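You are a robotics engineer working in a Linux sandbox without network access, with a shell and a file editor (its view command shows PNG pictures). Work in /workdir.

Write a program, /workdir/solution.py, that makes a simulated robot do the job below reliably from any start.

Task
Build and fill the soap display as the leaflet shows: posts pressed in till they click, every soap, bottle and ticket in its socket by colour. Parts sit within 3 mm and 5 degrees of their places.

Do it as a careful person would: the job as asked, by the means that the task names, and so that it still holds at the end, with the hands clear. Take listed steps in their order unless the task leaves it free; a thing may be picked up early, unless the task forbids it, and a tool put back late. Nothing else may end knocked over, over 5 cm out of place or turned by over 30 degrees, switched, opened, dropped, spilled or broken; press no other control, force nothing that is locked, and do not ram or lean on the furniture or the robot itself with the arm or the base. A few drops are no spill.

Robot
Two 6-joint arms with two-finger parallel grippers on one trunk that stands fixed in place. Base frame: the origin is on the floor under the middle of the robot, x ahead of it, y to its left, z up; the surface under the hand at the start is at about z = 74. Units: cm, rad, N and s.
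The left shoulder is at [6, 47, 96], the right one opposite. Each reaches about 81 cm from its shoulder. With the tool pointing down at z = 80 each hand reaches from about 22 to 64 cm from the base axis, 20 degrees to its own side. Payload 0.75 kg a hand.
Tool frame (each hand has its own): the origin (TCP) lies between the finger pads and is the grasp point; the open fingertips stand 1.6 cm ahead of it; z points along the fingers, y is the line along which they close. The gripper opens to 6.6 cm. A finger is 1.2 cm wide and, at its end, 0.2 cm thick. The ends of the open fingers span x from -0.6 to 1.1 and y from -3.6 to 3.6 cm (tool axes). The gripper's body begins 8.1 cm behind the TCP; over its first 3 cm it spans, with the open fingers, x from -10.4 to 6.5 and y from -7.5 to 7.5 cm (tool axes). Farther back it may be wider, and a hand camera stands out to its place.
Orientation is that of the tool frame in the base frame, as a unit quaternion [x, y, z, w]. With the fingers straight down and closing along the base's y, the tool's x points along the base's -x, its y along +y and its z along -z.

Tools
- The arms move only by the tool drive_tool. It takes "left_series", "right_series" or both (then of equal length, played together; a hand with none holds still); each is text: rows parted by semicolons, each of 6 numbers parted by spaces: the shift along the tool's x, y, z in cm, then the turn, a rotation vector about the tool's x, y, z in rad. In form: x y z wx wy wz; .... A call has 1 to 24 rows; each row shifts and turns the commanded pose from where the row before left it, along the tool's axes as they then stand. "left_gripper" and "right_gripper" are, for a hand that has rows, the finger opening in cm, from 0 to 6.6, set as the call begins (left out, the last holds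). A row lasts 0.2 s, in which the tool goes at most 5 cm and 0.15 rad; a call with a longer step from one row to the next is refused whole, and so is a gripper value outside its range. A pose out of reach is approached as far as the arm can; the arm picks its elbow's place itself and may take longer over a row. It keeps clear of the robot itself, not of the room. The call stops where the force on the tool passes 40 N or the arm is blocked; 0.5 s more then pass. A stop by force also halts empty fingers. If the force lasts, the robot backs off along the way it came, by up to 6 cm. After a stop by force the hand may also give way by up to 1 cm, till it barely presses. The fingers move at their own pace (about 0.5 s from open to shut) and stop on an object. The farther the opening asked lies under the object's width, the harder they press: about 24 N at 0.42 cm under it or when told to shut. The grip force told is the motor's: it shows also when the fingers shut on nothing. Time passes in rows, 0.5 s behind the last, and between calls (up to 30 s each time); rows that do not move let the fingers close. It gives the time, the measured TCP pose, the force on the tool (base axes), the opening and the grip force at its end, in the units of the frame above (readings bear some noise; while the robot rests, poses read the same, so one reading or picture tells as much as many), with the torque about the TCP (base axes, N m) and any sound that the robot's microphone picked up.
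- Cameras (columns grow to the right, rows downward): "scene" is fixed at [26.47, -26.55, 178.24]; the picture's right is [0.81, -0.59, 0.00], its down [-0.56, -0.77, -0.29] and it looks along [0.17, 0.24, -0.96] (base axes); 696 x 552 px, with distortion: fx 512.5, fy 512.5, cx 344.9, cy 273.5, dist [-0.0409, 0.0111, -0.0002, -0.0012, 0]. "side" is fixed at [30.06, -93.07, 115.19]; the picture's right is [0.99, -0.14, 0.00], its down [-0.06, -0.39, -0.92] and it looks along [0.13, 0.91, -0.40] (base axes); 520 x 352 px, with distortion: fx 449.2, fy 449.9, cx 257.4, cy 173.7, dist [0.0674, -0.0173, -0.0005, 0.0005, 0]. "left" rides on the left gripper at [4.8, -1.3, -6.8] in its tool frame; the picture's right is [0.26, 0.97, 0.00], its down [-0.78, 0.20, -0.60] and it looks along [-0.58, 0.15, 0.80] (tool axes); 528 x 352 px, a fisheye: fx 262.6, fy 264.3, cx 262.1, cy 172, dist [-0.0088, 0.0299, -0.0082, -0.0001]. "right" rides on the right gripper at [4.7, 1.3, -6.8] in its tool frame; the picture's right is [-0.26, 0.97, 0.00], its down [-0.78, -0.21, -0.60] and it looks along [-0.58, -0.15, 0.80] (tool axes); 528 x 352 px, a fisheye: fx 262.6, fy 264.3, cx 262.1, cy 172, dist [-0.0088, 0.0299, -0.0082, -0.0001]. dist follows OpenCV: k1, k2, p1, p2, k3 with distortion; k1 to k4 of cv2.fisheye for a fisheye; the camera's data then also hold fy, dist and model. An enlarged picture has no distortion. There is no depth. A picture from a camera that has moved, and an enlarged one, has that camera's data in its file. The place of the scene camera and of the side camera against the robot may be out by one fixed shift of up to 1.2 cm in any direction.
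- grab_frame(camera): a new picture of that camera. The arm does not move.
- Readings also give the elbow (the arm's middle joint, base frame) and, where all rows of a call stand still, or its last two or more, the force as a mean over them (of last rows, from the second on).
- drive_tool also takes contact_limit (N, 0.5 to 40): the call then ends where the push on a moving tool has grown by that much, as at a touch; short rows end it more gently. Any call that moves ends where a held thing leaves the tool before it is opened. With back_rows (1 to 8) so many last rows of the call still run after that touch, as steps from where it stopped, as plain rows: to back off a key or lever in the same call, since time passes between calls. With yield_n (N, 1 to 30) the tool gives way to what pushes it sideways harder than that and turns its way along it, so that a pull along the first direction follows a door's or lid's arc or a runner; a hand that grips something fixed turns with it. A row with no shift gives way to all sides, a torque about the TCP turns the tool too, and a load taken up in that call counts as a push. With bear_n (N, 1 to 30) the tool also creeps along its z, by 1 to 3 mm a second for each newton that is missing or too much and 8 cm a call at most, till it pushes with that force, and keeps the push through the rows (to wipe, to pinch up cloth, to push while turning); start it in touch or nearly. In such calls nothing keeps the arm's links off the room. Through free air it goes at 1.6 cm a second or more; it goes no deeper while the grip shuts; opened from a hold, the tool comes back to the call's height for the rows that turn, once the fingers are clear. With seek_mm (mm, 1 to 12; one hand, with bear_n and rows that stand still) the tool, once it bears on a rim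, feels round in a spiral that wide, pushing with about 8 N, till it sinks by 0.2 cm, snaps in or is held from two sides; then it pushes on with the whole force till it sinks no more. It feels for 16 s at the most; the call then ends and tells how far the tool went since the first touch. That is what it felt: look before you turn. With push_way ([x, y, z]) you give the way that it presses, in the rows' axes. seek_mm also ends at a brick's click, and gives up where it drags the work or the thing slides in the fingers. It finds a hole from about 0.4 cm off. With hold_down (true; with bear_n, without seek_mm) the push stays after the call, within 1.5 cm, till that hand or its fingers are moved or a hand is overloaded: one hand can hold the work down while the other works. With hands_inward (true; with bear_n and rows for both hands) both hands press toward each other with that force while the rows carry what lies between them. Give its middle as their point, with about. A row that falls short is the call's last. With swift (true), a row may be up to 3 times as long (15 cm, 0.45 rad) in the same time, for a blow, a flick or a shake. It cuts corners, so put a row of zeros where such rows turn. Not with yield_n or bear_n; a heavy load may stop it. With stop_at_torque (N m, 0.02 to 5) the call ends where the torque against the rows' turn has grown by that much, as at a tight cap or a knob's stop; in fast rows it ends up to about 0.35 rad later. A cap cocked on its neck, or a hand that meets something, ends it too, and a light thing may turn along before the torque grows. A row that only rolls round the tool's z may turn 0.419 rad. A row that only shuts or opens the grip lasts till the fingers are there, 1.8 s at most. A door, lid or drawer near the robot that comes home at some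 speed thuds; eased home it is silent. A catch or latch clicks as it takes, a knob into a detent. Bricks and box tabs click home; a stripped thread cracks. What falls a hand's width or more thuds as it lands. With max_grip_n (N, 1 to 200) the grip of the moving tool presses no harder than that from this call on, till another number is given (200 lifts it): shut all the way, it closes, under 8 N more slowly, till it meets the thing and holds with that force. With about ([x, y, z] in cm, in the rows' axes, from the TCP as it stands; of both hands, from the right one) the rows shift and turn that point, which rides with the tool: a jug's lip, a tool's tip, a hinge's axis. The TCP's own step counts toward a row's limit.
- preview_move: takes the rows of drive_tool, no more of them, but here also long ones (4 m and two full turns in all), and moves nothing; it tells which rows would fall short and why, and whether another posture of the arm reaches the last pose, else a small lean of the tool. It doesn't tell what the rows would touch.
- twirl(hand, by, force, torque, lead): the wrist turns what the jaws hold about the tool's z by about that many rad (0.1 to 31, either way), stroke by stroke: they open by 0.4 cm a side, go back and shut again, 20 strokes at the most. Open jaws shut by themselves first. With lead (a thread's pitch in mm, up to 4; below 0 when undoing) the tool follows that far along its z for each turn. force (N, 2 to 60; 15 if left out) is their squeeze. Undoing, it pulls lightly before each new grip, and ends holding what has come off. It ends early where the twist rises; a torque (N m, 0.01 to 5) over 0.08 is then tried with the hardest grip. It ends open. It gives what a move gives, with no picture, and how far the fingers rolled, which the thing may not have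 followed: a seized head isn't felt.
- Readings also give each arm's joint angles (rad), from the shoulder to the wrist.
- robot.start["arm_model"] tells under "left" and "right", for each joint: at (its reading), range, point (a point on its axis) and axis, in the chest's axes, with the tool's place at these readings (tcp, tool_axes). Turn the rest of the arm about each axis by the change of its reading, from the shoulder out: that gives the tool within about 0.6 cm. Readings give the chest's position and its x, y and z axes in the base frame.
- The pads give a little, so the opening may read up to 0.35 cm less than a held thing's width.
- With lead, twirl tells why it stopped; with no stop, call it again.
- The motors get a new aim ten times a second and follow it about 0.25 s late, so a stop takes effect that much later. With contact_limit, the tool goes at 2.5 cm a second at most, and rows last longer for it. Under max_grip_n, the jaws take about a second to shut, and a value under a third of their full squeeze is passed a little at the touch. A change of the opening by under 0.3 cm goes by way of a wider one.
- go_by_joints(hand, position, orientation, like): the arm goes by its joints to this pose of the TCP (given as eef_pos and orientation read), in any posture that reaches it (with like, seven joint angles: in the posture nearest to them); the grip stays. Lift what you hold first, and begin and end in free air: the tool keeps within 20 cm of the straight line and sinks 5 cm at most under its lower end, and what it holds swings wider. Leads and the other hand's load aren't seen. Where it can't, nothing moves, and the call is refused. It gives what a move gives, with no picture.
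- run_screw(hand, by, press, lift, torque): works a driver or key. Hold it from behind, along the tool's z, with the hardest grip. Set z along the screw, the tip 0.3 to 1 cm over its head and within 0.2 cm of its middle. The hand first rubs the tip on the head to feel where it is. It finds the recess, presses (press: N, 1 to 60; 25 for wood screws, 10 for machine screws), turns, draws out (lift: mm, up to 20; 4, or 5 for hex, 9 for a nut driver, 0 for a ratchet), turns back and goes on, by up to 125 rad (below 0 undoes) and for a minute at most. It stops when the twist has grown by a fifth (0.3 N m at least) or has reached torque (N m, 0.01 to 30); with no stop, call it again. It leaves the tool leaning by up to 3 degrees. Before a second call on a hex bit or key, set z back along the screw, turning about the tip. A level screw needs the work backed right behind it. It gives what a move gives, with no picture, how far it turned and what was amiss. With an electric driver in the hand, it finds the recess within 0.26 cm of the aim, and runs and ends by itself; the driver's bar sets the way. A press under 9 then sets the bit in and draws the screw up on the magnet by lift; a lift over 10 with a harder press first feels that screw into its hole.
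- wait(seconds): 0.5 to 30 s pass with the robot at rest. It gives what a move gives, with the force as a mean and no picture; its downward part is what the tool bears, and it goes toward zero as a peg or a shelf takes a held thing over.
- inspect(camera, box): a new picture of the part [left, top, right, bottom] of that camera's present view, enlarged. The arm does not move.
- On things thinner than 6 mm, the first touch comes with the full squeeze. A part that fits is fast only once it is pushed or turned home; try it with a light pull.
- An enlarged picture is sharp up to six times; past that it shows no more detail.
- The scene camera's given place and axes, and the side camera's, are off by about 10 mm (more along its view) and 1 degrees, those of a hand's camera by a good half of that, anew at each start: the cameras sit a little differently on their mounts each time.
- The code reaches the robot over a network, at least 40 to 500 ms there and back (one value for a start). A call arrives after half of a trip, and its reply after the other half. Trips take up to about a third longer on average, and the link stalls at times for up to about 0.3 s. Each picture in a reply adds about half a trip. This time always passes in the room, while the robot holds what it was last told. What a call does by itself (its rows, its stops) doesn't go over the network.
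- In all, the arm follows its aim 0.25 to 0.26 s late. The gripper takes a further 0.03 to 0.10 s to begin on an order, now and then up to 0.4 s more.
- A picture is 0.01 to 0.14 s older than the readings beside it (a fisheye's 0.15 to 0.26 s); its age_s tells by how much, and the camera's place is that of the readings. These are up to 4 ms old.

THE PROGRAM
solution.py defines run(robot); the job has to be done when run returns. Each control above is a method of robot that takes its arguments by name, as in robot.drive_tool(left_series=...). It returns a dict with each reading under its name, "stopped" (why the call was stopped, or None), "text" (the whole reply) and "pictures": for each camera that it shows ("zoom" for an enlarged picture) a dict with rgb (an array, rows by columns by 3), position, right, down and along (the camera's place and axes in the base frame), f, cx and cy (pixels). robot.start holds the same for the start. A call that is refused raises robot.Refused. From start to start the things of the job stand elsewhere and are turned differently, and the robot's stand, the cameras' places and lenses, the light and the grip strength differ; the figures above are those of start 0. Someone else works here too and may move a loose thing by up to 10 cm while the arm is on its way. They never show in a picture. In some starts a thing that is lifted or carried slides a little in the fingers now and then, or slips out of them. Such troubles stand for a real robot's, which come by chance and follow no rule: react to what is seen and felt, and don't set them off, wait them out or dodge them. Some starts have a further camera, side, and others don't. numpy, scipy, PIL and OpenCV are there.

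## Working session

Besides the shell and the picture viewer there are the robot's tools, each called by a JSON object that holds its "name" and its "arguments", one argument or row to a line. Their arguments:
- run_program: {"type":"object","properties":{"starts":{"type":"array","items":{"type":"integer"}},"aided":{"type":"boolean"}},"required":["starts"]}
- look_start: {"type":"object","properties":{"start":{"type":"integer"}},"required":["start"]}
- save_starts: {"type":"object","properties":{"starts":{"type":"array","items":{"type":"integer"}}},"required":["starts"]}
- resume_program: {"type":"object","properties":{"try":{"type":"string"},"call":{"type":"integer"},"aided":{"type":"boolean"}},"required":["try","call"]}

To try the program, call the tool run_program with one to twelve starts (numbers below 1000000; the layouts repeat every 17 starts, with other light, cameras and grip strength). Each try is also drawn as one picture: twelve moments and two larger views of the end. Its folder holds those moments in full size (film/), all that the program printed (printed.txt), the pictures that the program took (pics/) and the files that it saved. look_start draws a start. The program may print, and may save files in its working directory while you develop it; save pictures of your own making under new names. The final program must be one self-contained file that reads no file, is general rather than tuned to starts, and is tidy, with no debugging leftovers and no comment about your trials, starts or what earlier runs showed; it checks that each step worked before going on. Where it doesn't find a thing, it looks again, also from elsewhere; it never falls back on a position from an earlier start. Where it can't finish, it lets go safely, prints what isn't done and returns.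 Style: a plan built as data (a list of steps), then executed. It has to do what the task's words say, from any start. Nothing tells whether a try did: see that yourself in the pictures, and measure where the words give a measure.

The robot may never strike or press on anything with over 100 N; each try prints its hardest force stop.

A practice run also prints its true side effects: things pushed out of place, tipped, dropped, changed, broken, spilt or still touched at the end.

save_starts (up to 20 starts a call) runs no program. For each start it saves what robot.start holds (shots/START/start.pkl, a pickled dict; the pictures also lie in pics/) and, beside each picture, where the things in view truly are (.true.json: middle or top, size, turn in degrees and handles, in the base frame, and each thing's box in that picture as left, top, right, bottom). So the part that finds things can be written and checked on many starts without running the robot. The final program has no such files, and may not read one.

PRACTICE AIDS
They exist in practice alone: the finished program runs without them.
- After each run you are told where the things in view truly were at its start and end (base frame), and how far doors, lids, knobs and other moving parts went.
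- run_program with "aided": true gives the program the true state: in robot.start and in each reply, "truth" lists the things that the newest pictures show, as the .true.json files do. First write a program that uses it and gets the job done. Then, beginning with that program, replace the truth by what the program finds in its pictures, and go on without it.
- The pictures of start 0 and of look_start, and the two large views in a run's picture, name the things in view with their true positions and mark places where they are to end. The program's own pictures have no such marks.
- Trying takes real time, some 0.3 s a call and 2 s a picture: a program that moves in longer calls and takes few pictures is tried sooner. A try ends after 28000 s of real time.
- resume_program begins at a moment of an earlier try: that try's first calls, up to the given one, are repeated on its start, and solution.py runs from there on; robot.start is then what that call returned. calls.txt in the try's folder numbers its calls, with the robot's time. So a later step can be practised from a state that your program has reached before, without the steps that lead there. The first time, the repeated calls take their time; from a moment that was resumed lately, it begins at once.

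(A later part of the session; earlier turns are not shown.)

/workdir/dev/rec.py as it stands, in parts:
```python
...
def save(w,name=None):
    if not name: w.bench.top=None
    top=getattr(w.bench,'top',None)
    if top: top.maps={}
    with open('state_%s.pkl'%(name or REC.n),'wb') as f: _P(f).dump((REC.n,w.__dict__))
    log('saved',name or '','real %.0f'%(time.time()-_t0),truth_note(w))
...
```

```bash
cd /workdir && cat src/i_planner.py
```

```text
# ---------------------------------------------------------------- the leaflet's steps, and how to bring them within reach

# seat: the part's place in the base's frame; into: the kind of part that has its socket; depth: that socket's
Step = namedtuple("Step", "kind paint seat into depth")

PLAN = ([Step("support", "wood", (x, y, 0), "base", 1.1) for x, y in SUPPORT_SLOTS]
        + [Step("shelf", "wood", (0, 2.6, 5.5), "support", 1.1)]
        + [Step("post", "white", (x, y, 0), "base", 1.2) for x, y in POST_HOLES]
        + [Step("header", "teal", (0, 6.6, 19.3), "post", 2.2)]
        + [Step("bottle", paint, (x, 2.6, 6.1), "shelf", 1.2) for x, paint in zip(BOTTLE_WELLS, ("orange", "white", "white", "orange"))]
        + [Step("soap", paint, (x, SOAP_ROW, -1.2), "base", 1.2) for x, paint in zip(COLUMNS, COLOURS)]
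        + [Step("ticket", paint, (x, TICKET_ROW, -1.2), "base", 1.2) for x, paint in zip(COLUMNS, COLOURS)])

# the base is slid to one place for each of these; the header would creep along its forks if it were slid later
STAGES = [("support", "shelf"), ("post", "header", "bottle", "soap", "ticket")]

Transfer = namedtuple("Transfer", "cost arm thing goal width take put step", defaults=[None])
Demand = namedtuple("Demand", "arm holds costs")  # tool poses in some frame, any one of which would do
Stroke = namedtuple("Stroke", "arm grip q path blockers")  # the poses through which the base slides; things in its way
Shift = namedtuple("Shift", "estimate spent strokes end")
STROKE_COST, ASIDE_COST, RELAY_COST, SQUEEZE_COST, UNDONE_COST = 4.0, 5.0, 8.0, 10.0, 50.0
MOVABLE = ("soap", "bottle", "support", "post", "shelf")  # these may be put aside, in this order
RELAY_COSTS = {"shelf": 20.0, "header": np.inf, "ticket": 14.0}  # these lack room, or hardly stand


def demand(arm, holds, costs):
    """Of the holds with a finite cost, the cheapest for each orientation of the hand."""
    holds, costs = holds.reshape(-1, 4, 4), np.broadcast_to(costs, holds.shape[:-2]).ravel()
    order = np.argsort(costs)[:np.isfinite(costs).sum()]
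    order = order[np.unique(np.rint(50 * holds[order, :3, :2]).astype(int).reshape(-1, 6), axis=0, return_index=True)[1]]
    return Demand(arm, holds[order], costs[order])


def least_cost(demands, frames):
    """For each frame, the cost of the easiest way to meet one of the demands there."""
    best = np.full(len(frames), np.inf)
    for arm, holds, costs in demands:
        wrists = (frames[:, :3] @ backed_off(holds, arm.chain.hand)[:, :, 3].T) - arm.chain.root[:3, 3:]
        span = np.linalg.norm(wrists, axis=1) / (arm.chain.upper + arm.chain.fore)
        likely = np.argsort(costs + excess(span, 0.8, 0.93) + 100 * (span > 0.98), axis=1)[:, :6]
        frame, rank = np.nonzero(np.take_along_axis(span, likely, 1) < 0.98)
        hold = likely[frame, rank]
        np.minimum.at(best, frame, costs[hold] + effort(arm.chain, frames[frame] @ holds[hold])[0])
    return best


def arcs(points, angles, lengths):
    """How the base slides, in its own frame, when it is pulled at these points in these directions."""
    turns = np.outer(points[:, 0] * np.sin(angles) - points[:, 1] * np.cos(angles), lengths) / 13.0 ** 2
    chords = about_z(angles[:, None] + turns / 2)[..., 0] * (lengths * np.sinc(turns / 2 / math.pi))[..., None]
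    return pose(chords, about_z(turns))


class Planner:
    def __init__(self, arms, bench):
        self.arms, self.bench, self.random = arms, bench, np.random.default_rng(0)
        self.grips = dict(GRIPS)

    def shun(self, kind, hold):
        """Make the grips that resemble one which has failed dearer."""
        grips = self.grips[kind]
        alike = ((symmetries(kind)[:, None] @ grips.T)[..., :3, 2] @ hold[:3, 2]).max(0) > 0.97
        self.grips[kind] = grips._replace(cost=grips.cost + alike)

    def parts_for(self, step):
        return [thing for thing in self.bench.loose() if (thing.kind, thing.paint) == (step.kind, step.paint)]

    def stances(self, thing, T, spread_, gone=(), extra=()):
        obstacles = stacked([*self.bench.obstacles(but=[thing, *gone]), *extra])
        return [stances(arm, thing.kind, T, GRIPS[thing.kind], spread_, obstacles) for arm in self.arms]

    def takes(self, thing, gone=()):
        """The stances for taking a thing from where it lies; where it is hemmed in, with the fingers barely open."""
        takes = self.stances(thing, thing.T, SPREAD_TO_TAKE, gone)
        if any(np.isfinite(take.cost).any() for take in takes):
            return takes
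        return [take._replace(cost=take.cost + SQUEEZE_COST) for take in self.stances(thing, thing.T, SPREAD_TO_LEAVE, gone)]

    def transfer(self, thing, goal, takes, puts):
        """The easiest way to carry a thing to a goal in one grip; its cost is infinite where there is none."""
        grips, ways = self.grips[thing.kind], []
        for arm, take, put in zip(self.arms, takes, puts):
            cost = grips.cost + take.cost + put.cost
            best = cost.argmin()
            ways.append(Transfer(cost[best], arm, thing, goal, grips.width[best], pick_row(take, best), pick_row(put, best)))
        return min(ways, key=lambda way: way.cost)

    def spots(self, thing, keep_out, count=9000):
        """Free places for a thing, and a cost for each that grows with the nearness of its neighbours and of the table's edge."""
        bench, random = self.bench, self.random
        rests = random.choice([thing.resting(R, np.zeros(2)) for R in (RESTS[thing.kind][0], squared_up(thing.T[:3, :3]))], count)
        places, turns = random.uniform((20, -40, 0), (62, 45, 0), (count, 3)), random.uniform(0, 2 * math.pi, count)
        places[::3], turns[::3] = random.normal(thing.middle() * (1, 1, 0), (8, 5, 0), (count // 3, 3)), random.normal(0, 0.2, count // 3)
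        for shelf in bench.all("shelf") * (thing.kind == "support"):  # lying between the arms, it serves as a table too
            places[:300] = apply(shelf.T, random.uniform((-8, 0, 1.8), (8, 0, 1.8), (300, 3))) - TABLE * EZ
        poses = pose(places, about_z(turns)) @ rests
        local, halves = stacked(thing.boxes(np.eye(4)))
        room = clearance(poses[:, None] @ local, halves, stacked(bench.standing(but=[thing]) + list(keep_out)), 6.0)
        room[(places[:, 2] > 1) & (room > -0.3)] = 4.0
        overhang = bench.overhang(thing, poses)
        free = (room > 1.2) & (overhang < 0.5)
        return poses[free], excess(room[free], 6.0, 2.5) + excess(room[free], 3.2, 2.4) + excess(overhang[free], -6.0, -1.5)

    def detour(self, thing, puts=None, keep_out=(), to_come=(), further=True):
        """The easiest transfer to a free spot, from which a second one reaches the stances `puts`, if given."""
        grips, (spots, cost) = self.grips[thing.kind], self.spots(thing, keep_out)
        takes = self.takes(thing)
        holds = symmetries(thing.kind)[:, None] @ grips.T
        to_it, from_it = (least_cost([demand(arm, holds, grips.cost + end.cost) for arm, end in zip(self.arms, ends)], spots)
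                          for ends in (takes, puts or takes))
        hope, ways, onward = cost + to_it + from_it, [], []

        def way_by(spot):
            there = self.stances(thing, spots[spot], SPREAD_TO_TAKE, extra=to_come)
            first, second = self.transfer(thing, spots[spot], takes, there), self.transfer(thing, None, there, puts or takes)
            if np.isfinite(second.cost):
                onward.append(there)
            return first._replace(cost=cost[spot] + first.cost + second.cost)

        for _ in range(min(40, np.isfinite(hope).sum())):
            i = hope.argmin()
            hope[i], way = np.inf, way_by(i)
            if np.isfinite(way.cost):
                ways.append(way)
                if len(ways) == 4:
                    break
            else:
                hope += 0.3 * (spots[:, 2, :3] @ spots[i, 2, :3] > 0.9)
        if puts and further and not ways:  # it takes yet another spot to turn the thing
            unusual = spots[:, 2, :3] @ RESTS[thing.kind][0][2] < 0.9
            ways = [way_by(i) for i in np.argsort(cost + from_it + 99 * unusual)[:5]]
            if onward:
                roomiest = max(onward, key=lambda ends: sum(np.isfinite(end.cost).sum() for end in ends))
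                way = self.detour(thing, roomiest, keep_out, to_come, further=False)
                ways.append(way._replace(cost=way.cost + RELAY_COST))
        return min(ways, key=lambda way: way.cost, default=Transfer(np.inf, None, thing, thing.T, 0, None, None))

    def next_move(self, step):
        """The transfer to make next for a step: its part to its seat or to a handier spot, or a neighbour out of the way."""
        goal, parts = self.bench.base.T @ pose(step.seat), self.parts_for(step)
        for other in self.neighbours(parts[0].boxes(goal) + parts[0].boxes(shifted(goal, LIFT * EZ)), 0.4):
            if other not in self.parts_for(step):
                return self.detour(other)
            parts = [other]
        puts = self.stances(parts[0], goal, SPREAD_TO_LEAVE)
        ways = [self.transfer(part, goal, self.takes(part), puts)._replace(step=step) for part in parts]
        if min(way.cost for way in ways) > RELAY_COST:
            extra = RELAY_COSTS.get(step.kind, RELAY_COST) - 4
            ways += [way._replace(cost=way.cost + extra) for way in (self.detour(part, puts) for part in parts)]
        if np.isinf(min(way.cost for way in ways)) and np.isinf(self.grip_cost(parts[0])):
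            near = [other for other in self.neighbours(parts[0].boxes(), 10.0) if other not in parts and other.kind != "header"]
            if np.isfinite(self.grip_cost(parts[0], near)):
                for other in near:
                    way = self.detour(other, keep_out=[(T, half + 10) for T, half in parts[0].boxes()])
                    ways.append(way._replace(cost=way.cost + min(self.grip_cost(parts[0], [other]), 20)))
        return min(ways, key=lambda way: way.cost)

    def neighbours(self, boxes, within):
        return [thing for thing in self.bench.loose() if clearance(*stacked(thing.boxes()), stacked(boxes), within) < within]

    def grip_cost(self, thing, gone=()):
        return min(take.cost.min() for take in self.takes(thing, gone))

    def outlook(self, steps, shift):
        """For each part that a shift would sweep or hem in: the stances at its seat, and the display by then."""
        bench = self.bench
        wanted = {thing: (None, []) for stroke in shift.strokes for thing in stroke.blockers}
        with bench.imagined():
            bench.move_base(shift.end)
            for step in steps:
                bench.follow_base()
                cost, part = min(((self.grip_cost(part), part) for part in self.parts_for(step)), key=lambda pair: pair[0])
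                if part in wanted or part.kind in MOVABLE and cost > RELAY_COST and self.grip_cost(part, bench.display()) < cost - 3:
                    wanted[part] = (self.stances(part, bench.base.T @ pose(step.seat), SPREAD_TO_LEAVE),
                                    [b for thing in bench.display() for b in thing.boxes()])
                bench.seated[part] = pose(step.seat)
        return wanted

    def clear_and_slide(self, steps, shift):
        """Imagine a shift's strokes, with the parts in its way put aside as soon as they can be; None if they cannot."""
        bench, actions, wanted = self.bench, [], self.outlook(steps, shift)
        yard = [(pose(shift.end[:3, 3]), np.array([30, 19, 5]))]
        for i, stroke in enumerate([*shift.strokes, None]):
            swept = [b for later in shift.strokes[i:] for T in later.path[::-2] for b in bench.base.boxes(T)]
            for thing in sorted(wanted, key=lambda part: MOVABLE.index(part.kind)):
                (puts, to_come), keep_out = wanted[thing], swept + yard * (thing.kind in ("soap", "bottle"))
                move = self.detour(thing, puts, keep_out, to_come)
                if np.isinf(move.cost) and puts:
                    move = self.detour(thing, None, keep_out, to_come)
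                if np.isfinite(move.cost):
                    actions.append(move)
                    thing.T = move.goal
                    del wanted[thing]
                elif stroke and thing in stroke.blockers:
                    log("  stuck", thing, i)
                    return None
            if stroke:
                actions.append(stroke)
                bench.move_base(stroke.path[-1])
        return actions

    def rehearse(self, steps, limit):
        """Imagine some steps and give their cost; one that cannot be done counts much."""
        bench, cost = self.bench, 0
        for step in itertools.takewhile(lambda _: cost < limit, steps):
            own = 0
            for _ in range(3):
                move = self.next_move(step)
                move.thing.T, own = move.goal, own + move.cost
                if move.step or np.isinf(own):
                    break
            cost += min(own if move.step else np.inf, UNDONE_COST * (2 if step is steps[0] else 1))
            bench.seated[move.thing if move.step else self.parts_for(step)[0]] = pose(step.seat)
            bench.follow_base()
        if steps[0].kind not in STAGES[-1]:  # the base has to be slid on from here
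            cost += min(self.grip_cost(bench.base), UNDONE_COST)
        return cost

    def arrangement(self, steps):
        """The transfers and strokes that bring the base to where some steps are easiest, their own trouble counted."""
        best, least, tried = [], np.inf, []
        for shift in sorted(self.shifts(steps), key=lambda other: other.estimate):
            if len(tried) == 14 or 1.2 * shift.estimate + 2 > least:
                break
            if not shift.strokes or all(norm(gap(shift.end, other) / np.repeat([3.5, 0.25], 3)) > 1 for other in tried):
                tried.append(shift.end)
                with self.bench.imagined():
                    actions = self.clear_and_slide(steps, shift)
                    if actions is None:
                        continue
                    cost = shift.spent + sum(ASIDE_COST + 0.2 * move.cost for move in actions if isinstance(move, Transfer))
                    cost += self.rehearse(steps, least - cost)
                log("  rehearsed", shift.end[:2, 3], math.degrees(heading(shift.end[:3, 0])), [getattr(a, "thing", a.arm.side[0]) for a in actions], shift.estimate, cost)
                if cost < least:
                    best, least = actions, cost
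        return best

    def display_boxes(self, seated):
        """The table and the seated parts, in the base's frame."""
        return [box((-60, 60), (-60, 60), (-9, -2.35))] + [b for thing, T in seated.items() for b in thing.boxes(T)]

    def demands(self, steps):
        """For each step, the tool poses in the base's frame that would seat its part; then those that slide it on."""
        seated = dict(self.bench.seated)
        for step in steps:
            grips = self.grips[step.kind]
            takes = {thing: np.array([take.cost for take in self.takes(thing, seated)])
                     for thing in self.parts_for(step) if thing not in seated}
            thing = min(takes, key=lambda part: takes[part].min())
            holds = pose(step.seat) @ symmetries(step.kind)[:, None] @ grips.T
            cost, down = np.full(holds.shape[:2], np.inf), holds[..., 2, 2] < 0.2
            cost[down] = crowding(holds[down], np.broadcast_to(grips.width + SPREAD_TO_LEAVE, down.shape)[down],
                                  stacked(self.display_boxes(seated) + self.bench.base.boxes(np.eye(4))))
            relay = RELAY_COSTS.get(step.kind, RELAY_COST) + min(takes[thing].min(), RELAY_COST)
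            yield [demand(arm, holds, cost + grips.cost + np.minimum(take, relay)) for arm, take in zip(self.arms, takes[thing])]
            seated[thing] = pose(step.seat)
        if len(seated) < len(PLAN):
            grips = self.base_grips(seated)
            yield [demand(arm, grips.T, grips.cost) for arm in self.arms]

    def base_grips(self, seated):
        grips, around = self.grips["base"], stacked(self.display_boxes(seated))
        return grips._replace(cost=grips.cost + 0.5 * crowding(grips.T, grips.width + SPREAD_TO_TAKE, around))

    def pulls(self, arm, frames, grips, around):
        """Random strokes from some poses of the base: (index of the pose, grips, postures, paths, cost at each point)."""
        origin, grips = self.random.integers(len(frames), size=12000), pick_row(grips, self.random.integers(len(grips.T), size=12000))
        cost, q = effort(arm.chain, frames[origin] @ grips.T)
        keep = np.flatnonzero(cost + grips.cost < 5)[:min(2500, 700 * len(frames))]
        origin, grips, cost, q = origin[keep], pick_row(grips, keep), cost[keep], q[keep]
        lengths = np.arange(0, 21, 1.25)
        paths = frames[origin, None] @ arcs((grips.T @ pose(PAD))[:, :3, 3], self.random.uniform(0, 2 * math.pi, len(q)), lengths)
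        tools = paths @ grips.T[:, None]
        postures = arm.chain.postures(tools)
        postures = postures[np.arange(len(q)), :, np.abs(postures[:, 0] - q[:, None]).sum(-1).argmin(-1)]
        smooth = np.abs(np.diff(postures, axis=1, prepend=postures[:, :1])).max(-1) < 0.5
        local, halves = stacked(PALM_BOXES + [CAMERA_BOX] + finger_hulls(3.0)[:2])
        smooth[:, ::2] &= clearance(tools[:, ::2, None] @ local, halves, around, 0.3) > 0.2
        body, overhang = arm.body_room(postures[:, ::2], 5.0), self.bench.overhang(self.bench.base, paths)
        strain = np.where(smooth & (overhang < 8), arm.chain.strain(postures) + 8 * excess(overhang, 3.5, 6.0), np.inf)
        strain[:, ::2] += np.where(body > 2, 8 * excess(body, 5.0, 3.0), np.inf)
        strain = np.maximum.accumulate(strain, axis=1)
        return origin, grips, q, paths, STROKE_COST + (grips.cost + 0.3 * cost)[:, None] + 0.5 * strain + 0.04 * lengths

    def shifts(self, steps):
        """Ways to slide the base, each with an estimate of what it and some steps after it would cost."""
        bench, demands, grips = self.bench, list(self.demands(steps)), self.base_grips(self.bench.aboard())
        sliding = [bench.base, *bench.aboard()]
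        movable = [thing for thing in bench.loose() if thing.kind in MOVABLE and thing not in sliding]
        kept_free = bench.near_edge + 6 if any(thing.kind == "shelf" for thing in movable) else 18.5
        strip = box((0, kept_free), (-60, 60), (TABLE, TABLE + 1))  # for the loose shelf, or at least the robot's stand
        around, fixed = stacked(bench.standing(sliding)), stacked(bench.standing(sliding + movable) + [strip])
        (slab, half), = bench.base.boxes(np.eye(4))
        hemmed_in = [thing for thing in self.neighbours(bench.base.boxes(), 3.5) if self.grip_cost(thing) >= SQUEEZE_COST]

        def room_along(paths, obstacles, cap):
            return clearance(paths[:, :, None] @ slab, half + 20 * EZ, obstacles, cap)

        def too_near(room):
            return np.logical_or.accumulate(room < np.minimum(1.5, room[:, :1] - 0.1 + 0.12 * np.arange(room.shape[1])), axis=1)

        def total(frames, spent, limit):
            spent = spent + excess(bench.overhang(bench.base, frames), 0.5, 2.0)
            for step_demands in demands:
                hopeful = spent < limit
                spent[hopeful] += np.minimum(least_cost(step_demands, frames[hopeful]),
                                             UNDONE_COST * (2 if step_demands is demands[0] else 1))
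            return spent

        frames, spent, moved, ways = bench.base.T[None], np.zeros(1), np.zeros((1, len(movable)), bool), [[]]
        found, known = [Shift(total(frames, spent, np.inf)[0], 0, [], bench.base.T)], {}
        for _ in range(6):
            reached, limit = {}, min(shift.estimate for shift in found) + 15
            for arm in self.arms:
                origin, held, q, paths, cost = self.pulls(arm, frames, grips, around)
                cost[too_near(room_along(paths, fixed, 1.6))] = np.inf
                swept = np.zeros((*cost.shape, len(movable)), bool)
                for thing, gone in zip(movable, moved[origin].T):
                    room_for_it = self.neighbours(thing.boxes(), 8.0) if thing.kind == "shelf" else []
                    together = [other is thing or other in room_for_it and other.kind in ("soap", "bottle") for other in movable]
                    met = too_near(room_along(paths, stacked(thing.boxes()), 1.6))
                    swept[..., together] |= met[..., None]
                    if thing in hemmed_in:  # the base has to draw away from it first
                        cost[met & ~gone[:, None] & (room_along(paths[:, :1], stacked(thing.boxes()), 3.5) < 3.5)] += 2 * SQUEEZE_COST
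                swept &= ~moved[origin, None]
                cost += spent[origin, None] + ASIDE_COST * swept.sum(-1)
                cells = np.rint(np.dstack([paths[..., :2, 3] / 2, np.arctan2(paths[..., 1, 0], paths[..., 0, 0]) / 0.14])).tolist()
                for i, j in np.argwhere(cost < limit - len(steps)).tolist():
                    cell = tuple(cells[i][j])
                    if j > 1 and cost[i, j] < known.get(cell, np.inf):
                        stroke = Stroke(arm, pick_row(held, i), q[i], paths[i, :j + 1], list(itertools.compress(movable, swept[i, j])))
                        known[cell] = cost[i, j]
                        reached[cell] = paths[i, j], cost[i, j], moved[origin[i]] | swept[i, j], ways[origin[i]] + [stroke]
            if not reached:
                break
            *columns, ways = zip(*reached.values())
            frames, spent, moved = map(np.array, columns)
            found += [Shift(estimate, spent[i] - ASIDE_COST * moved[i].sum(), ways[i], frames[i])
                      for i, estimate in enumerate(total(frames, spent, limit)) if estimate < limit]
        return found
```

```bash
cd /workdir && grep -n "gripper" runs/031_start318/calls.txt | cut -c1-150 | head -40; cat src/g_plan.py | head -190; grep -n "support\|shelf" src/c_parts.py
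```

```text
# ---------------------------------------------------------------- choosing grips and paths

PAD = np.array([0.35, 0, 1.1])  # where the fingers touch, in the tool's frame
Grip = namedtuple("Grip", "T width cost")  # the tool's pose in the part's frame
Stance = namedtuple("Stance", "cost hold q")  # hold: the grip's T, turned by one of the part's symmetries

# for each kind: the axis along which the fingers close, the width there, the places to touch (x, y and z values, the
# best first), how far the hand may lean (degrees), and a cost
HOLDS = {
    "base": [(EY, 3.92, (COLUMNS[::2], [-6.24], [-0.3]), 50, 0), (EX, 1.22, ([-13.9, 13.9], [SOAP_ROW], [-0.3]), 20, 0)],
    "support": [(EY, 5.2, ([-0.45, 0.45], [0], [3.0, 3.8, 4.6]), 130, 0), (EY, 3.2, ([-0.45, 0.45], [0], [6.4]), 110, 3),
                (EZ, 5.5, ([-0.45, 0.45], [-2.5, 2.5], [2.75]), 180, 3), (EX, 1.2, ([0], [-1, 0, 1], [3.8]), 130, 0)],
    "shelf": [(EY, 5.2, ([0], [0], [0.9, 1.2]), 80, 0), (EY, 5.2, ([-2.5, 2.5], [0], [0.9, 1.2]), 80, 2)],
    "post": [(EX, 1.6, ([0], [-0.3, 0.3], [10.5, 12, 14]), 130, 0), (EY, 1.4, ([-0.3, 0.3], [0], [10.5, 12, 14]), 130, 0)],
    "header": [(EY, 0.6, ([0], [0], [4.8, 5.7]), 90, 0), (EY, 0.6, ([-2.5, 2.5], [0], [4.8, 5.7]), 90, 2)],
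    "bottle": [(EX, 3.2, ([0], [0], [3.6, 4.4, 5.2]), 110, 0), (EX, 3.2, ([0], [0], [2.8]), 160, 4)],
    "soap": [(EX, 4.0, ([0], [-0.45, 0, 0.45], [4.4, 5.0, 5.5]), 110, 0), (EY, 2.6, ([0], [0], [4.4, 5.2]), 110, 0),
             (EX, 4.0, ([0], [-0.3, 0.3], [2.8]), 180, 4), (EY, 2.6, ([-0.6, 0.6], [0], [2.8]), 180, 4)],
    "ticket": [(EX, 3.3, ([0], [0], [2.2, 2.6]), 110, 0), (EY, 0.5, ([0], [0], [2.2, 2.6]), 110, 0),
               (EX, 3.3, ([0], [-0.55, 0.55], [2.3]), 140, 4), (EZ, 3.4, ([0], [-0.55, 0.55], [1.7]), 140, 4)],
}
LIFT, SLIP = 4.0, 2.0  # a part is raised by the one, and may slide down in the fingers by the other
SPREAD_TO_TAKE, SPREAD_TO_LEAVE = 1.5, 0.6


def grips_for(kind):
    grips, own = [], stacked(Thing(kind, None, np.eye(4)).boxes())
    for axis, width, places, lean, cost in HOLDS[kind]:
        for *point, sign, angle in itertools.product(*places, (1, -1), np.radians(np.arange(-lean, lean + 1, 10))):
            y, z = sign * axis, rot(axis * angle) @ (EX if axis[2] else -EZ)
            R = np.c_[np.cross(y, z), y, z]
            grips.append(Grip(pose(point - R @ PAD, R), width, cost + 2 * (point[2] - places[2][0]) / own[1][0, 2]))
    grips = Grip(*map(np.array, zip(*grips)))
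    palm, halves = stacked(PALM_BOXES + [CAMERA_BOX])
    return pick_row(grips, clearance(grips.T[:, None] @ palm, halves, own) > 0.4)


def pick_row(table, index):
    return type(table)(*(column[index] for column in table))


GRIPS = {kind: grips_for(kind) for kind in HOLDS}


def symmetries(kind):
    return pose(R=about_z(np.arange(0, 6.2, {"bottle": math.pi / 9, "base": 2 * math.pi}.get(kind, math.pi))))


def backed_off(T, by):
    return T @ pose(-by * EZ)


def stand_off(T, by=4.5):
    """A tool pose on the way to or from a grip: the last stretch is vertical, the one before runs along the fingers."""
    return shifted(backed_off(T, by), 1.2 * EZ)


def effort(chain, T):
    """The strain of working at tool poses, with room to lift and to back off, and the better posture for each."""
    q = chain.postures(T)
    cost = chain.strain(q)
    for other in (shifted(T, LIFT * EZ), stand_off(T)):
        beside = chain.postures(other)
        cost = cost + 0.3 * chain.strain(beside) + np.where(np.abs(beside - q).max(-1) < 0.9, 0, np.inf)
    better = cost.argmin(-1)[..., None]
    return np.take_along_axis(cost, better, -1)[..., 0], np.take_along_axis(q, better[..., None], -2)[..., 0, :]


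def crowding(T, openings, obstacles):
    """The cost of the hand's nearness to obstacles at tool poses and on its ways in and out."""
    cost = np.zeros(len(T))
    for opening in np.unique(openings):
        fingers, palm = finger_boxes(min(opening, 6.6)), PALM_BOXES + [CAMERA_BOX]
        for (local, halves), least, ample in ((stacked(palm), 0.3, 2.0), (stacked(fingers), 0.1, 0.7)):
            room = np.where((openings == opening) & np.isfinite(cost), ample, 0)
            for at in (T, stand_off(T), shifted(T, LIFT * EZ), stand_off(T, 1.5)):
                open_ = room > least
                if open_.any():
                    room[open_] = np.minimum(room[open_], clearance(at[open_, None] @ local, halves, obstacles, ample))
            cost += np.where(openings == opening, np.where(room > least, 2 * excess(room, ample, least), np.inf), 0)
    return cost


def stances(arm, kind, T, grips, spread_, obstacles):
    """For each grip, the best way in which an arm can hold a part that lies at T."""
    holds = symmetries(kind)[:, None] @ grips.T
    cost, q = effort(arm.chain, T @ holds)
    ok = np.isfinite(cost) & ((T @ holds)[..., 2, 2] < 0.2)
    cost[~ok] = np.inf
    cost[ok] += crowding(T @ holds[ok], np.broadcast_to(grips.width + spread_, ok.shape)[ok], obstacles)
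    ok = np.isfinite(cost)
    if ok.any():
        room = clearance(arm.chain.frames(q[ok])[1][:, None] @ FOREARM_BOX[0], FOREARM_BOX[1], obstacles)
        body = np.minimum(arm.body_room(q[ok]), arm.body_room(arm.chain.postures(stand_off(T @ holds[ok]))).min(-1))
        cost[ok] += np.where((room > 1.0) & (body > 0.6), excess(room, 3.0, 1.5), np.inf)
    best, each = cost.argmin(0), np.arange(cost.shape[1])
    return Stance(cost[best, each], holds[best, each], q[best, each])


class Router:
    """Finds joint-space ways for an arm, and what it holds, round obstacles."""

    SWEEP = np.array([70, 70, 50, 25, 25, 14])  # cm that the arm's parts move for a rad of each joint

    def __init__(self, arm, obstacles, margin, hazard=None):
        self.arm, self.chain, self.obstacles, self.margin, self.hazard = arm, arm.chain, obstacles, margin, hazard
        load = [b for slip in (0, SLIP) if arm.held for b in arm.held.boxes(shifted(arm.in_hand, -slip * arm.tool()[2, :3]))]
        self.local, halves = stacked(finger_hulls(arm.opening) + PALM_BOXES + [CAMERA_BOX] + load)
        self.halves = np.vstack([UPPER_ARM_BOX[1], FOREARM_BOX[1], halves])

    def rooms(self, q):
        """For each posture, the room round each part of the arm and its load, and that to the robot's body."""
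        upper, fore, tool = (frame[:, None] for frame in self.chain.frames(q))
        poses, cap = np.concatenate([upper @ UPPER_ARM_BOX[0], fore @ FOREARM_BOX[0], tool @ self.local], 1), self.margin + 0.1
        return np.c_[clearance(poses[:, :, None], self.halves[:, None], self.obstacles, cap), self.arm.body_room(q, cap)]

    def room(self, q):
        return self.rooms(q).min(1)

    def toll(self, q):
        """By what share the hazard to the load makes a way through these postures dearer."""
        return self.hazard(self.arm.held, self.chain.forward(q) @ self.arm.in_hand) if self.arm.held else np.zeros(q.shape[:-1])

    def gate(self, q):
        """The nearest posture in the open to which a straight way leads from q: upward, back along the fingers or between."""
        T, best = self.chain.forward(q), (-np.inf, q)
        for way in unit([EZ, EZ - T[:3, 2], 0.1 * EZ - T[:3, 2]]):
            ray = [q]
            for far in range(1, 14):
                ray.append(self.chain.nearest(shifted(T, far * way), ray[-1]))
            ray = np.array(ray)
            rooms = self.rooms(ray)
            safe = np.all(rooms > np.minimum(rooms[0] - 0.2, 1.2), axis=1) & (self.chain.room(ray) > min(0.08, self.chain.room(q)))
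            safe &= np.abs(np.diff(ray, axis=0, prepend=ray[:1])).max(1) < 0.2
            merits = rooms.min(1) + rooms.mean(1) - 0.04 * np.arange(len(ray)) - 0.1 * self.toll(ray)
            far = merits[:1 + np.cumprod(safe[1:]).sum()].argmax()
            best = max(best, (merits[far], ray[far]), key=lambda pair: pair[0])
        return best[1]

    def clear(self, a, b):
        q = np.linspace(a, b, 3 + int(norm((b - a) * self.SWEEP) / 1.5))
        tcp = self.chain.forward(q)[:, :3, 3]
        if np.linalg.norm(tcp - np.linspace(tcp[0], tcp[-1], len(q)), axis=1).max() > 16 or \
                tcp[:, 2].min() < min(tcp[0, 2], tcp[-1, 2]) - 3.5:
            return False
        needed = self.margin
        for end, rooms in self.ends:
            needed = np.minimum(needed, rooms - 0.3 + 0.1 * np.linalg.norm((q - end) * self.SWEEP, axis=1, keepdims=True))
        return all(np.all(self.rooms(q[first::3]) >= needed[first::3]) for first in range(3))

    def stops(self, start, goal, count, random):
        """Postures to pass through: above and behind both ends, and between them."""
        ends = np.array([start, goal])[random.integers(2, size=count)]
        T = self.chain.forward(ends)
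        T = shifted(T, random.uniform(0, 20, (count, 1)) * EZ - random.uniform(0, 12, (count, 1)) * T[:, :3, 2]
                    + random.uniform(-0.15 * bool(self.arm.held), 0.25, (count, 1)) * (self.chain.root[:3, 3] - T[:, :3, 3]) * [1, 1, 0])
        near = np.array([self.chain.nearest(*pair) for pair in zip(T, ends)])
        between = near + random.uniform(0, 1, (count, 1)) * (near[::-1] - near) + random.normal(size=(count, 6)) * 8 / self.SWEEP
        q = np.vstack([near, between])
        q = q[(self.chain.room(q) > 0.08) & (np.abs(q[:, 4]) > 0.15)]
        return q[self.room(q) > self.margin] if len(q) else q

    def route(self, start, goal):
        """The postures of a short way: the shortest path through random stops, its legs checked only when used."""
        self.ends = list(zip((start, goal), self.rooms(np.array([start, goal]))))
        if self.clear(start, goal):
            return [goal]
        for count in (90 if self.arm.held else 30, 120):
            nodes = np.vstack([start, goal, self.stops(start, goal, count, np.random.default_rng(count))])
            lengths = np.linalg.norm((nodes[:, None] - nodes) * self.SWEEP, axis=2) + 20
            lengths *= 1 + np.mean([self.toll(nodes + share * (nodes[:, None] - nodes)) for share in (0.1, 0.5, 0.9)], axis=0)
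            checked = set()
            for _ in range(12 * count):
                distance, before = dijkstra(lengths, indices=0, return_predecessors=True)
                if np.isinf(distance[1]):
                    break
                path = [1]
                while path[0]:
                    path.insert(0, before[path[0]])
                for leg in zip(path, path[1:]):
                    if leg not in checked and not self.clear(*nodes[list(leg)]):
                        lengths[leg] = lengths[leg[::-1]] = np.inf
                        break
                    checked.add(leg)
                else:
                    return list(nodes[path[1:]])
        return None
80:    shelf = Shape(0.7).block((0, 0, 0.9), (28.4, 5.2, 1.8))
82:        shelf.pocket((x, 0, 1.8), (1.32, 3.32))
84:        shelf.ring((x, 0, 1.8), 1.68, EZ, RIM)
85:    support = Shape(0.3).block((0, 0, 2.75), (1.2, 5.2, 5.5))
86:    support.block((0, 0, -0.55), (1.2, 3.2, 1.1), joined=[(2, 1)]).block((0, 0, 6.05), (1.2, 3.2, 1.1), joined=[(2, -1)])
87:    support.erase((0, 0, 2.75), (2.0, 3.2, 5.6))
100:    return {"base": base, "shelf": shelf, "support": support, "post": post, "bottle": bottle, "leaflet": leaflet,
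```

```bash
cd /workdir && sed -n 1,3p runs/031_start318/calls.txt | cut -c1-200; sed -n 200,330p runs/031_start318/calls.txt | cut -c1-60 | paste - - - - | column -t | head -40; ls runs/031_start318/pics/*.png | sed 's/.*\///' | sort -n | awk -F_ '$1>170 && $1<420' | tr '\n' ' '
```

```text
1 2.1 s go_by_joints
2 3.9 s go_by_joints
3 6.3 s go_by_joints
171_right.png 184_right.png 190_left.png 201_left.png 203_zoom.png 204_zoom.png 216_left.png 217_zoom.png 218_zoom.png 230_left.png 231_zoom.png 232_zoom.png 243_left.png 244_zoom.png 245_zoom.png 258_left.png 260_zoom.png 261_zoom.png 273_left.png 274_zoom.png 275_zoom.png 287_left.png 288_zoom.png 289_zoom.png 300_left.png 301_zoom.png 302_zoom.png 315_left.png 317_zoom.png 318_zoom.png 330_left.png 331_zoom.png 332_zoom.png 343_left.png 344_zoom.png 345_zoom.png 353_left.png 354_zoom.png 355_zoom.png 367_left.png 369_zoom.png 370_zoom.png 382_left.png 383_zoom.png 384_zoom.png 396_left.png 397_zoom.png 398_zoom.png 409_left.png 410_zoom.png 411_zoom.png bash: column: command not found
```

```bash
cd /workdir && awk '$2>230 && $2<470' runs/031_start318/calls.txt | grep -v drive_tool | tr '\n' ';' | cut -c1-3500; echo; ls runs/031_start318/pics/*.png | sed 's/.*\///' | sort -n | awk -F_ '$1>410 && $1<760' | tr '\n' ' '
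```

```text
155 239.2 s wait;156 239.3 s grab_frame;157 241.4 s go_by_joints;158 243.8 s go_by_joints;159 245.4 s go_by_joints;160 246.5 s wait;161 246.6 s grab_frame;167 256.1 s go_by_joints;168 259.3 s go_by_joints;170 262.1 s wait;171 262.2 s grab_frame;172 263.3 s wait;173 263.4 s inspect;174 263.6 s inspect;184 275.9 s wait;185 276.0 s grab_frame;186 276.2 s inspect;187 276.4 s inspect;197 288.4 s wait;198 288.5 s grab_frame;199 288.7 s inspect;200 288.9 s inspect;210 300.8 s wait;211 300.9 s grab_frame;212 301.1 s inspect;213 301.3 s inspect;223 314.6 s go_by_joints;224 315.7 s wait;225 315.8 s grab_frame;226 316.9 s wait;227 317.0 s inspect;228 317.2 s inspect;238 329.2 s wait;239 329.3 s grab_frame;240 329.5 s inspect;241 329.6 s inspect;251 341.6 s wait;252 341.8 s grab_frame;253 341.9 s inspect;254 342.1 s inspect;264 354.2 s wait;265 354.3 s grab_frame;266 354.4 s inspect;267 354.6 s inspect;277 368.3 s go_by_joints;278 369.5 s wait;279 369.6 s grab_frame;280 370.7 s wait;281 370.8 s inspect;282 371.0 s inspect;292 383.1 s wait;293 383.1 s grab_frame;294 383.3 s inspect;295 383.5 s inspect;305 395.5 s wait;306 395.6 s grab_frame;307 395.8 s inspect;308 396.0 s inspect;314 402.4 s wait;315 402.5 s grab_frame;316 402.7 s inspect;317 402.9 s inspect;327 416.3 s go_by_joints;328 417.4 s wait;329 417.5 s grab_frame;330 418.6 s wait;331 418.7 s inspect;332 418.9 s inspect;342 431.0 s wait;343 431.1 s grab_frame;344 431.3 s inspect;345 431.5 s inspect;355 443.9 s wait;356 444.0 s grab_frame;357 444.1 s inspect;358 444.3 s inspect;368 456.6 s wait;369 456.7 s grab_frame;370 456.9 s inspect;371 457.1 s inspect;

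411_zoom.png 424_left.png 426_zoom.png 427_zoom.png 438_left.png 439_zoom.png 440_zoom.png 451_left.png 452_zoom.png 453_zoom.png 460_left.png 461_zoom.png 462_zoom.png 481_left.png 493_scene.png 494_zoom.png 495_zoom.png 496_zoom.png 497_zoom.png 498_zoom.png 499_zoom.png 504_zoom.png 506_zoom.png 507_zoom.png 514_zoom.png 516_zoom.png 517_zoom.png 524_zoom.png 526_zoom.png 527_zoom.png 531_zoom.png 533_zoom.png 534_zoom.png 539_left.png 545_zoom.png 547_zoom.png 548_zoom.png 553_left.png 567_left.png 569_zoom.png 570_zoom.png 581_left.png 582_zoom.png 583_zoom.png 594_left.png 595_zoom.png 596_zoom.png 604_left.png 605_zoom.png 606_zoom.png 619_left.png 621_zoom.png 622_zoom.png 633_left.png 634_zoom.png 635_zoom.png 647_left.png 648_zoom.png 649_zoom.png 657_left.png 658_zoom.png 659_zoom.png 672_left.png 674_zoom.png 675_zoom.png 687_left.png 688_zoom.png 689_zoom.png 696_left.png 697_zoom.png 698_zoom.png 706_left.png 707_zoom.png 708_zoom.png 717_left.png 719_zoom.png 720_zoom.png 732_left.png 733_zoom.png 734_zoom.png 741_left.png 742_zoom.png 743_zoom.png 752_left.png 753_zoom.png 754_zoom.png 
```

```bash
cd /workdir && ls runs/031_start318/pics/*.png | sed 's/.*\///' | sort -n | awk -F_ '$1>135 && $1<206' | tr '\n' ' '; python3 - <<'E'
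from PIL import Image, ImageEnhance, ImageDraw
d='runs/031_start318/pics/'
fs=['171_right','184_right','190_left','201_left','203_zoom','481_left','493_scene','539_left','553_left']
out=Image.new('RGB',(3*600,3*420))
for k,f in enumerate(fs):
    i=Image.open(d+f+'.png').convert('RGB'); i.thumbnail((600,420)); 
    if i.size[0]<590 and i.size[1]<410: i=i.resize((600,400))
    i=ImageEnhance.Brightness(i).enhance(1.5); ImageDraw.Draw(i).text((3,3),f,fill='red')
    out.paste(i,((k%3)*600,(k//3)*420))
out.save('v/b.png')
E
```

```text
136_right.png 138_zoom.png 147_right.png 148_zoom.png 153_right.png 154_zoom.png 159_right.png 171_right.png 184_right.png 190_left.png 201_left.png 203_zoom.png 204_zoom.png 
```

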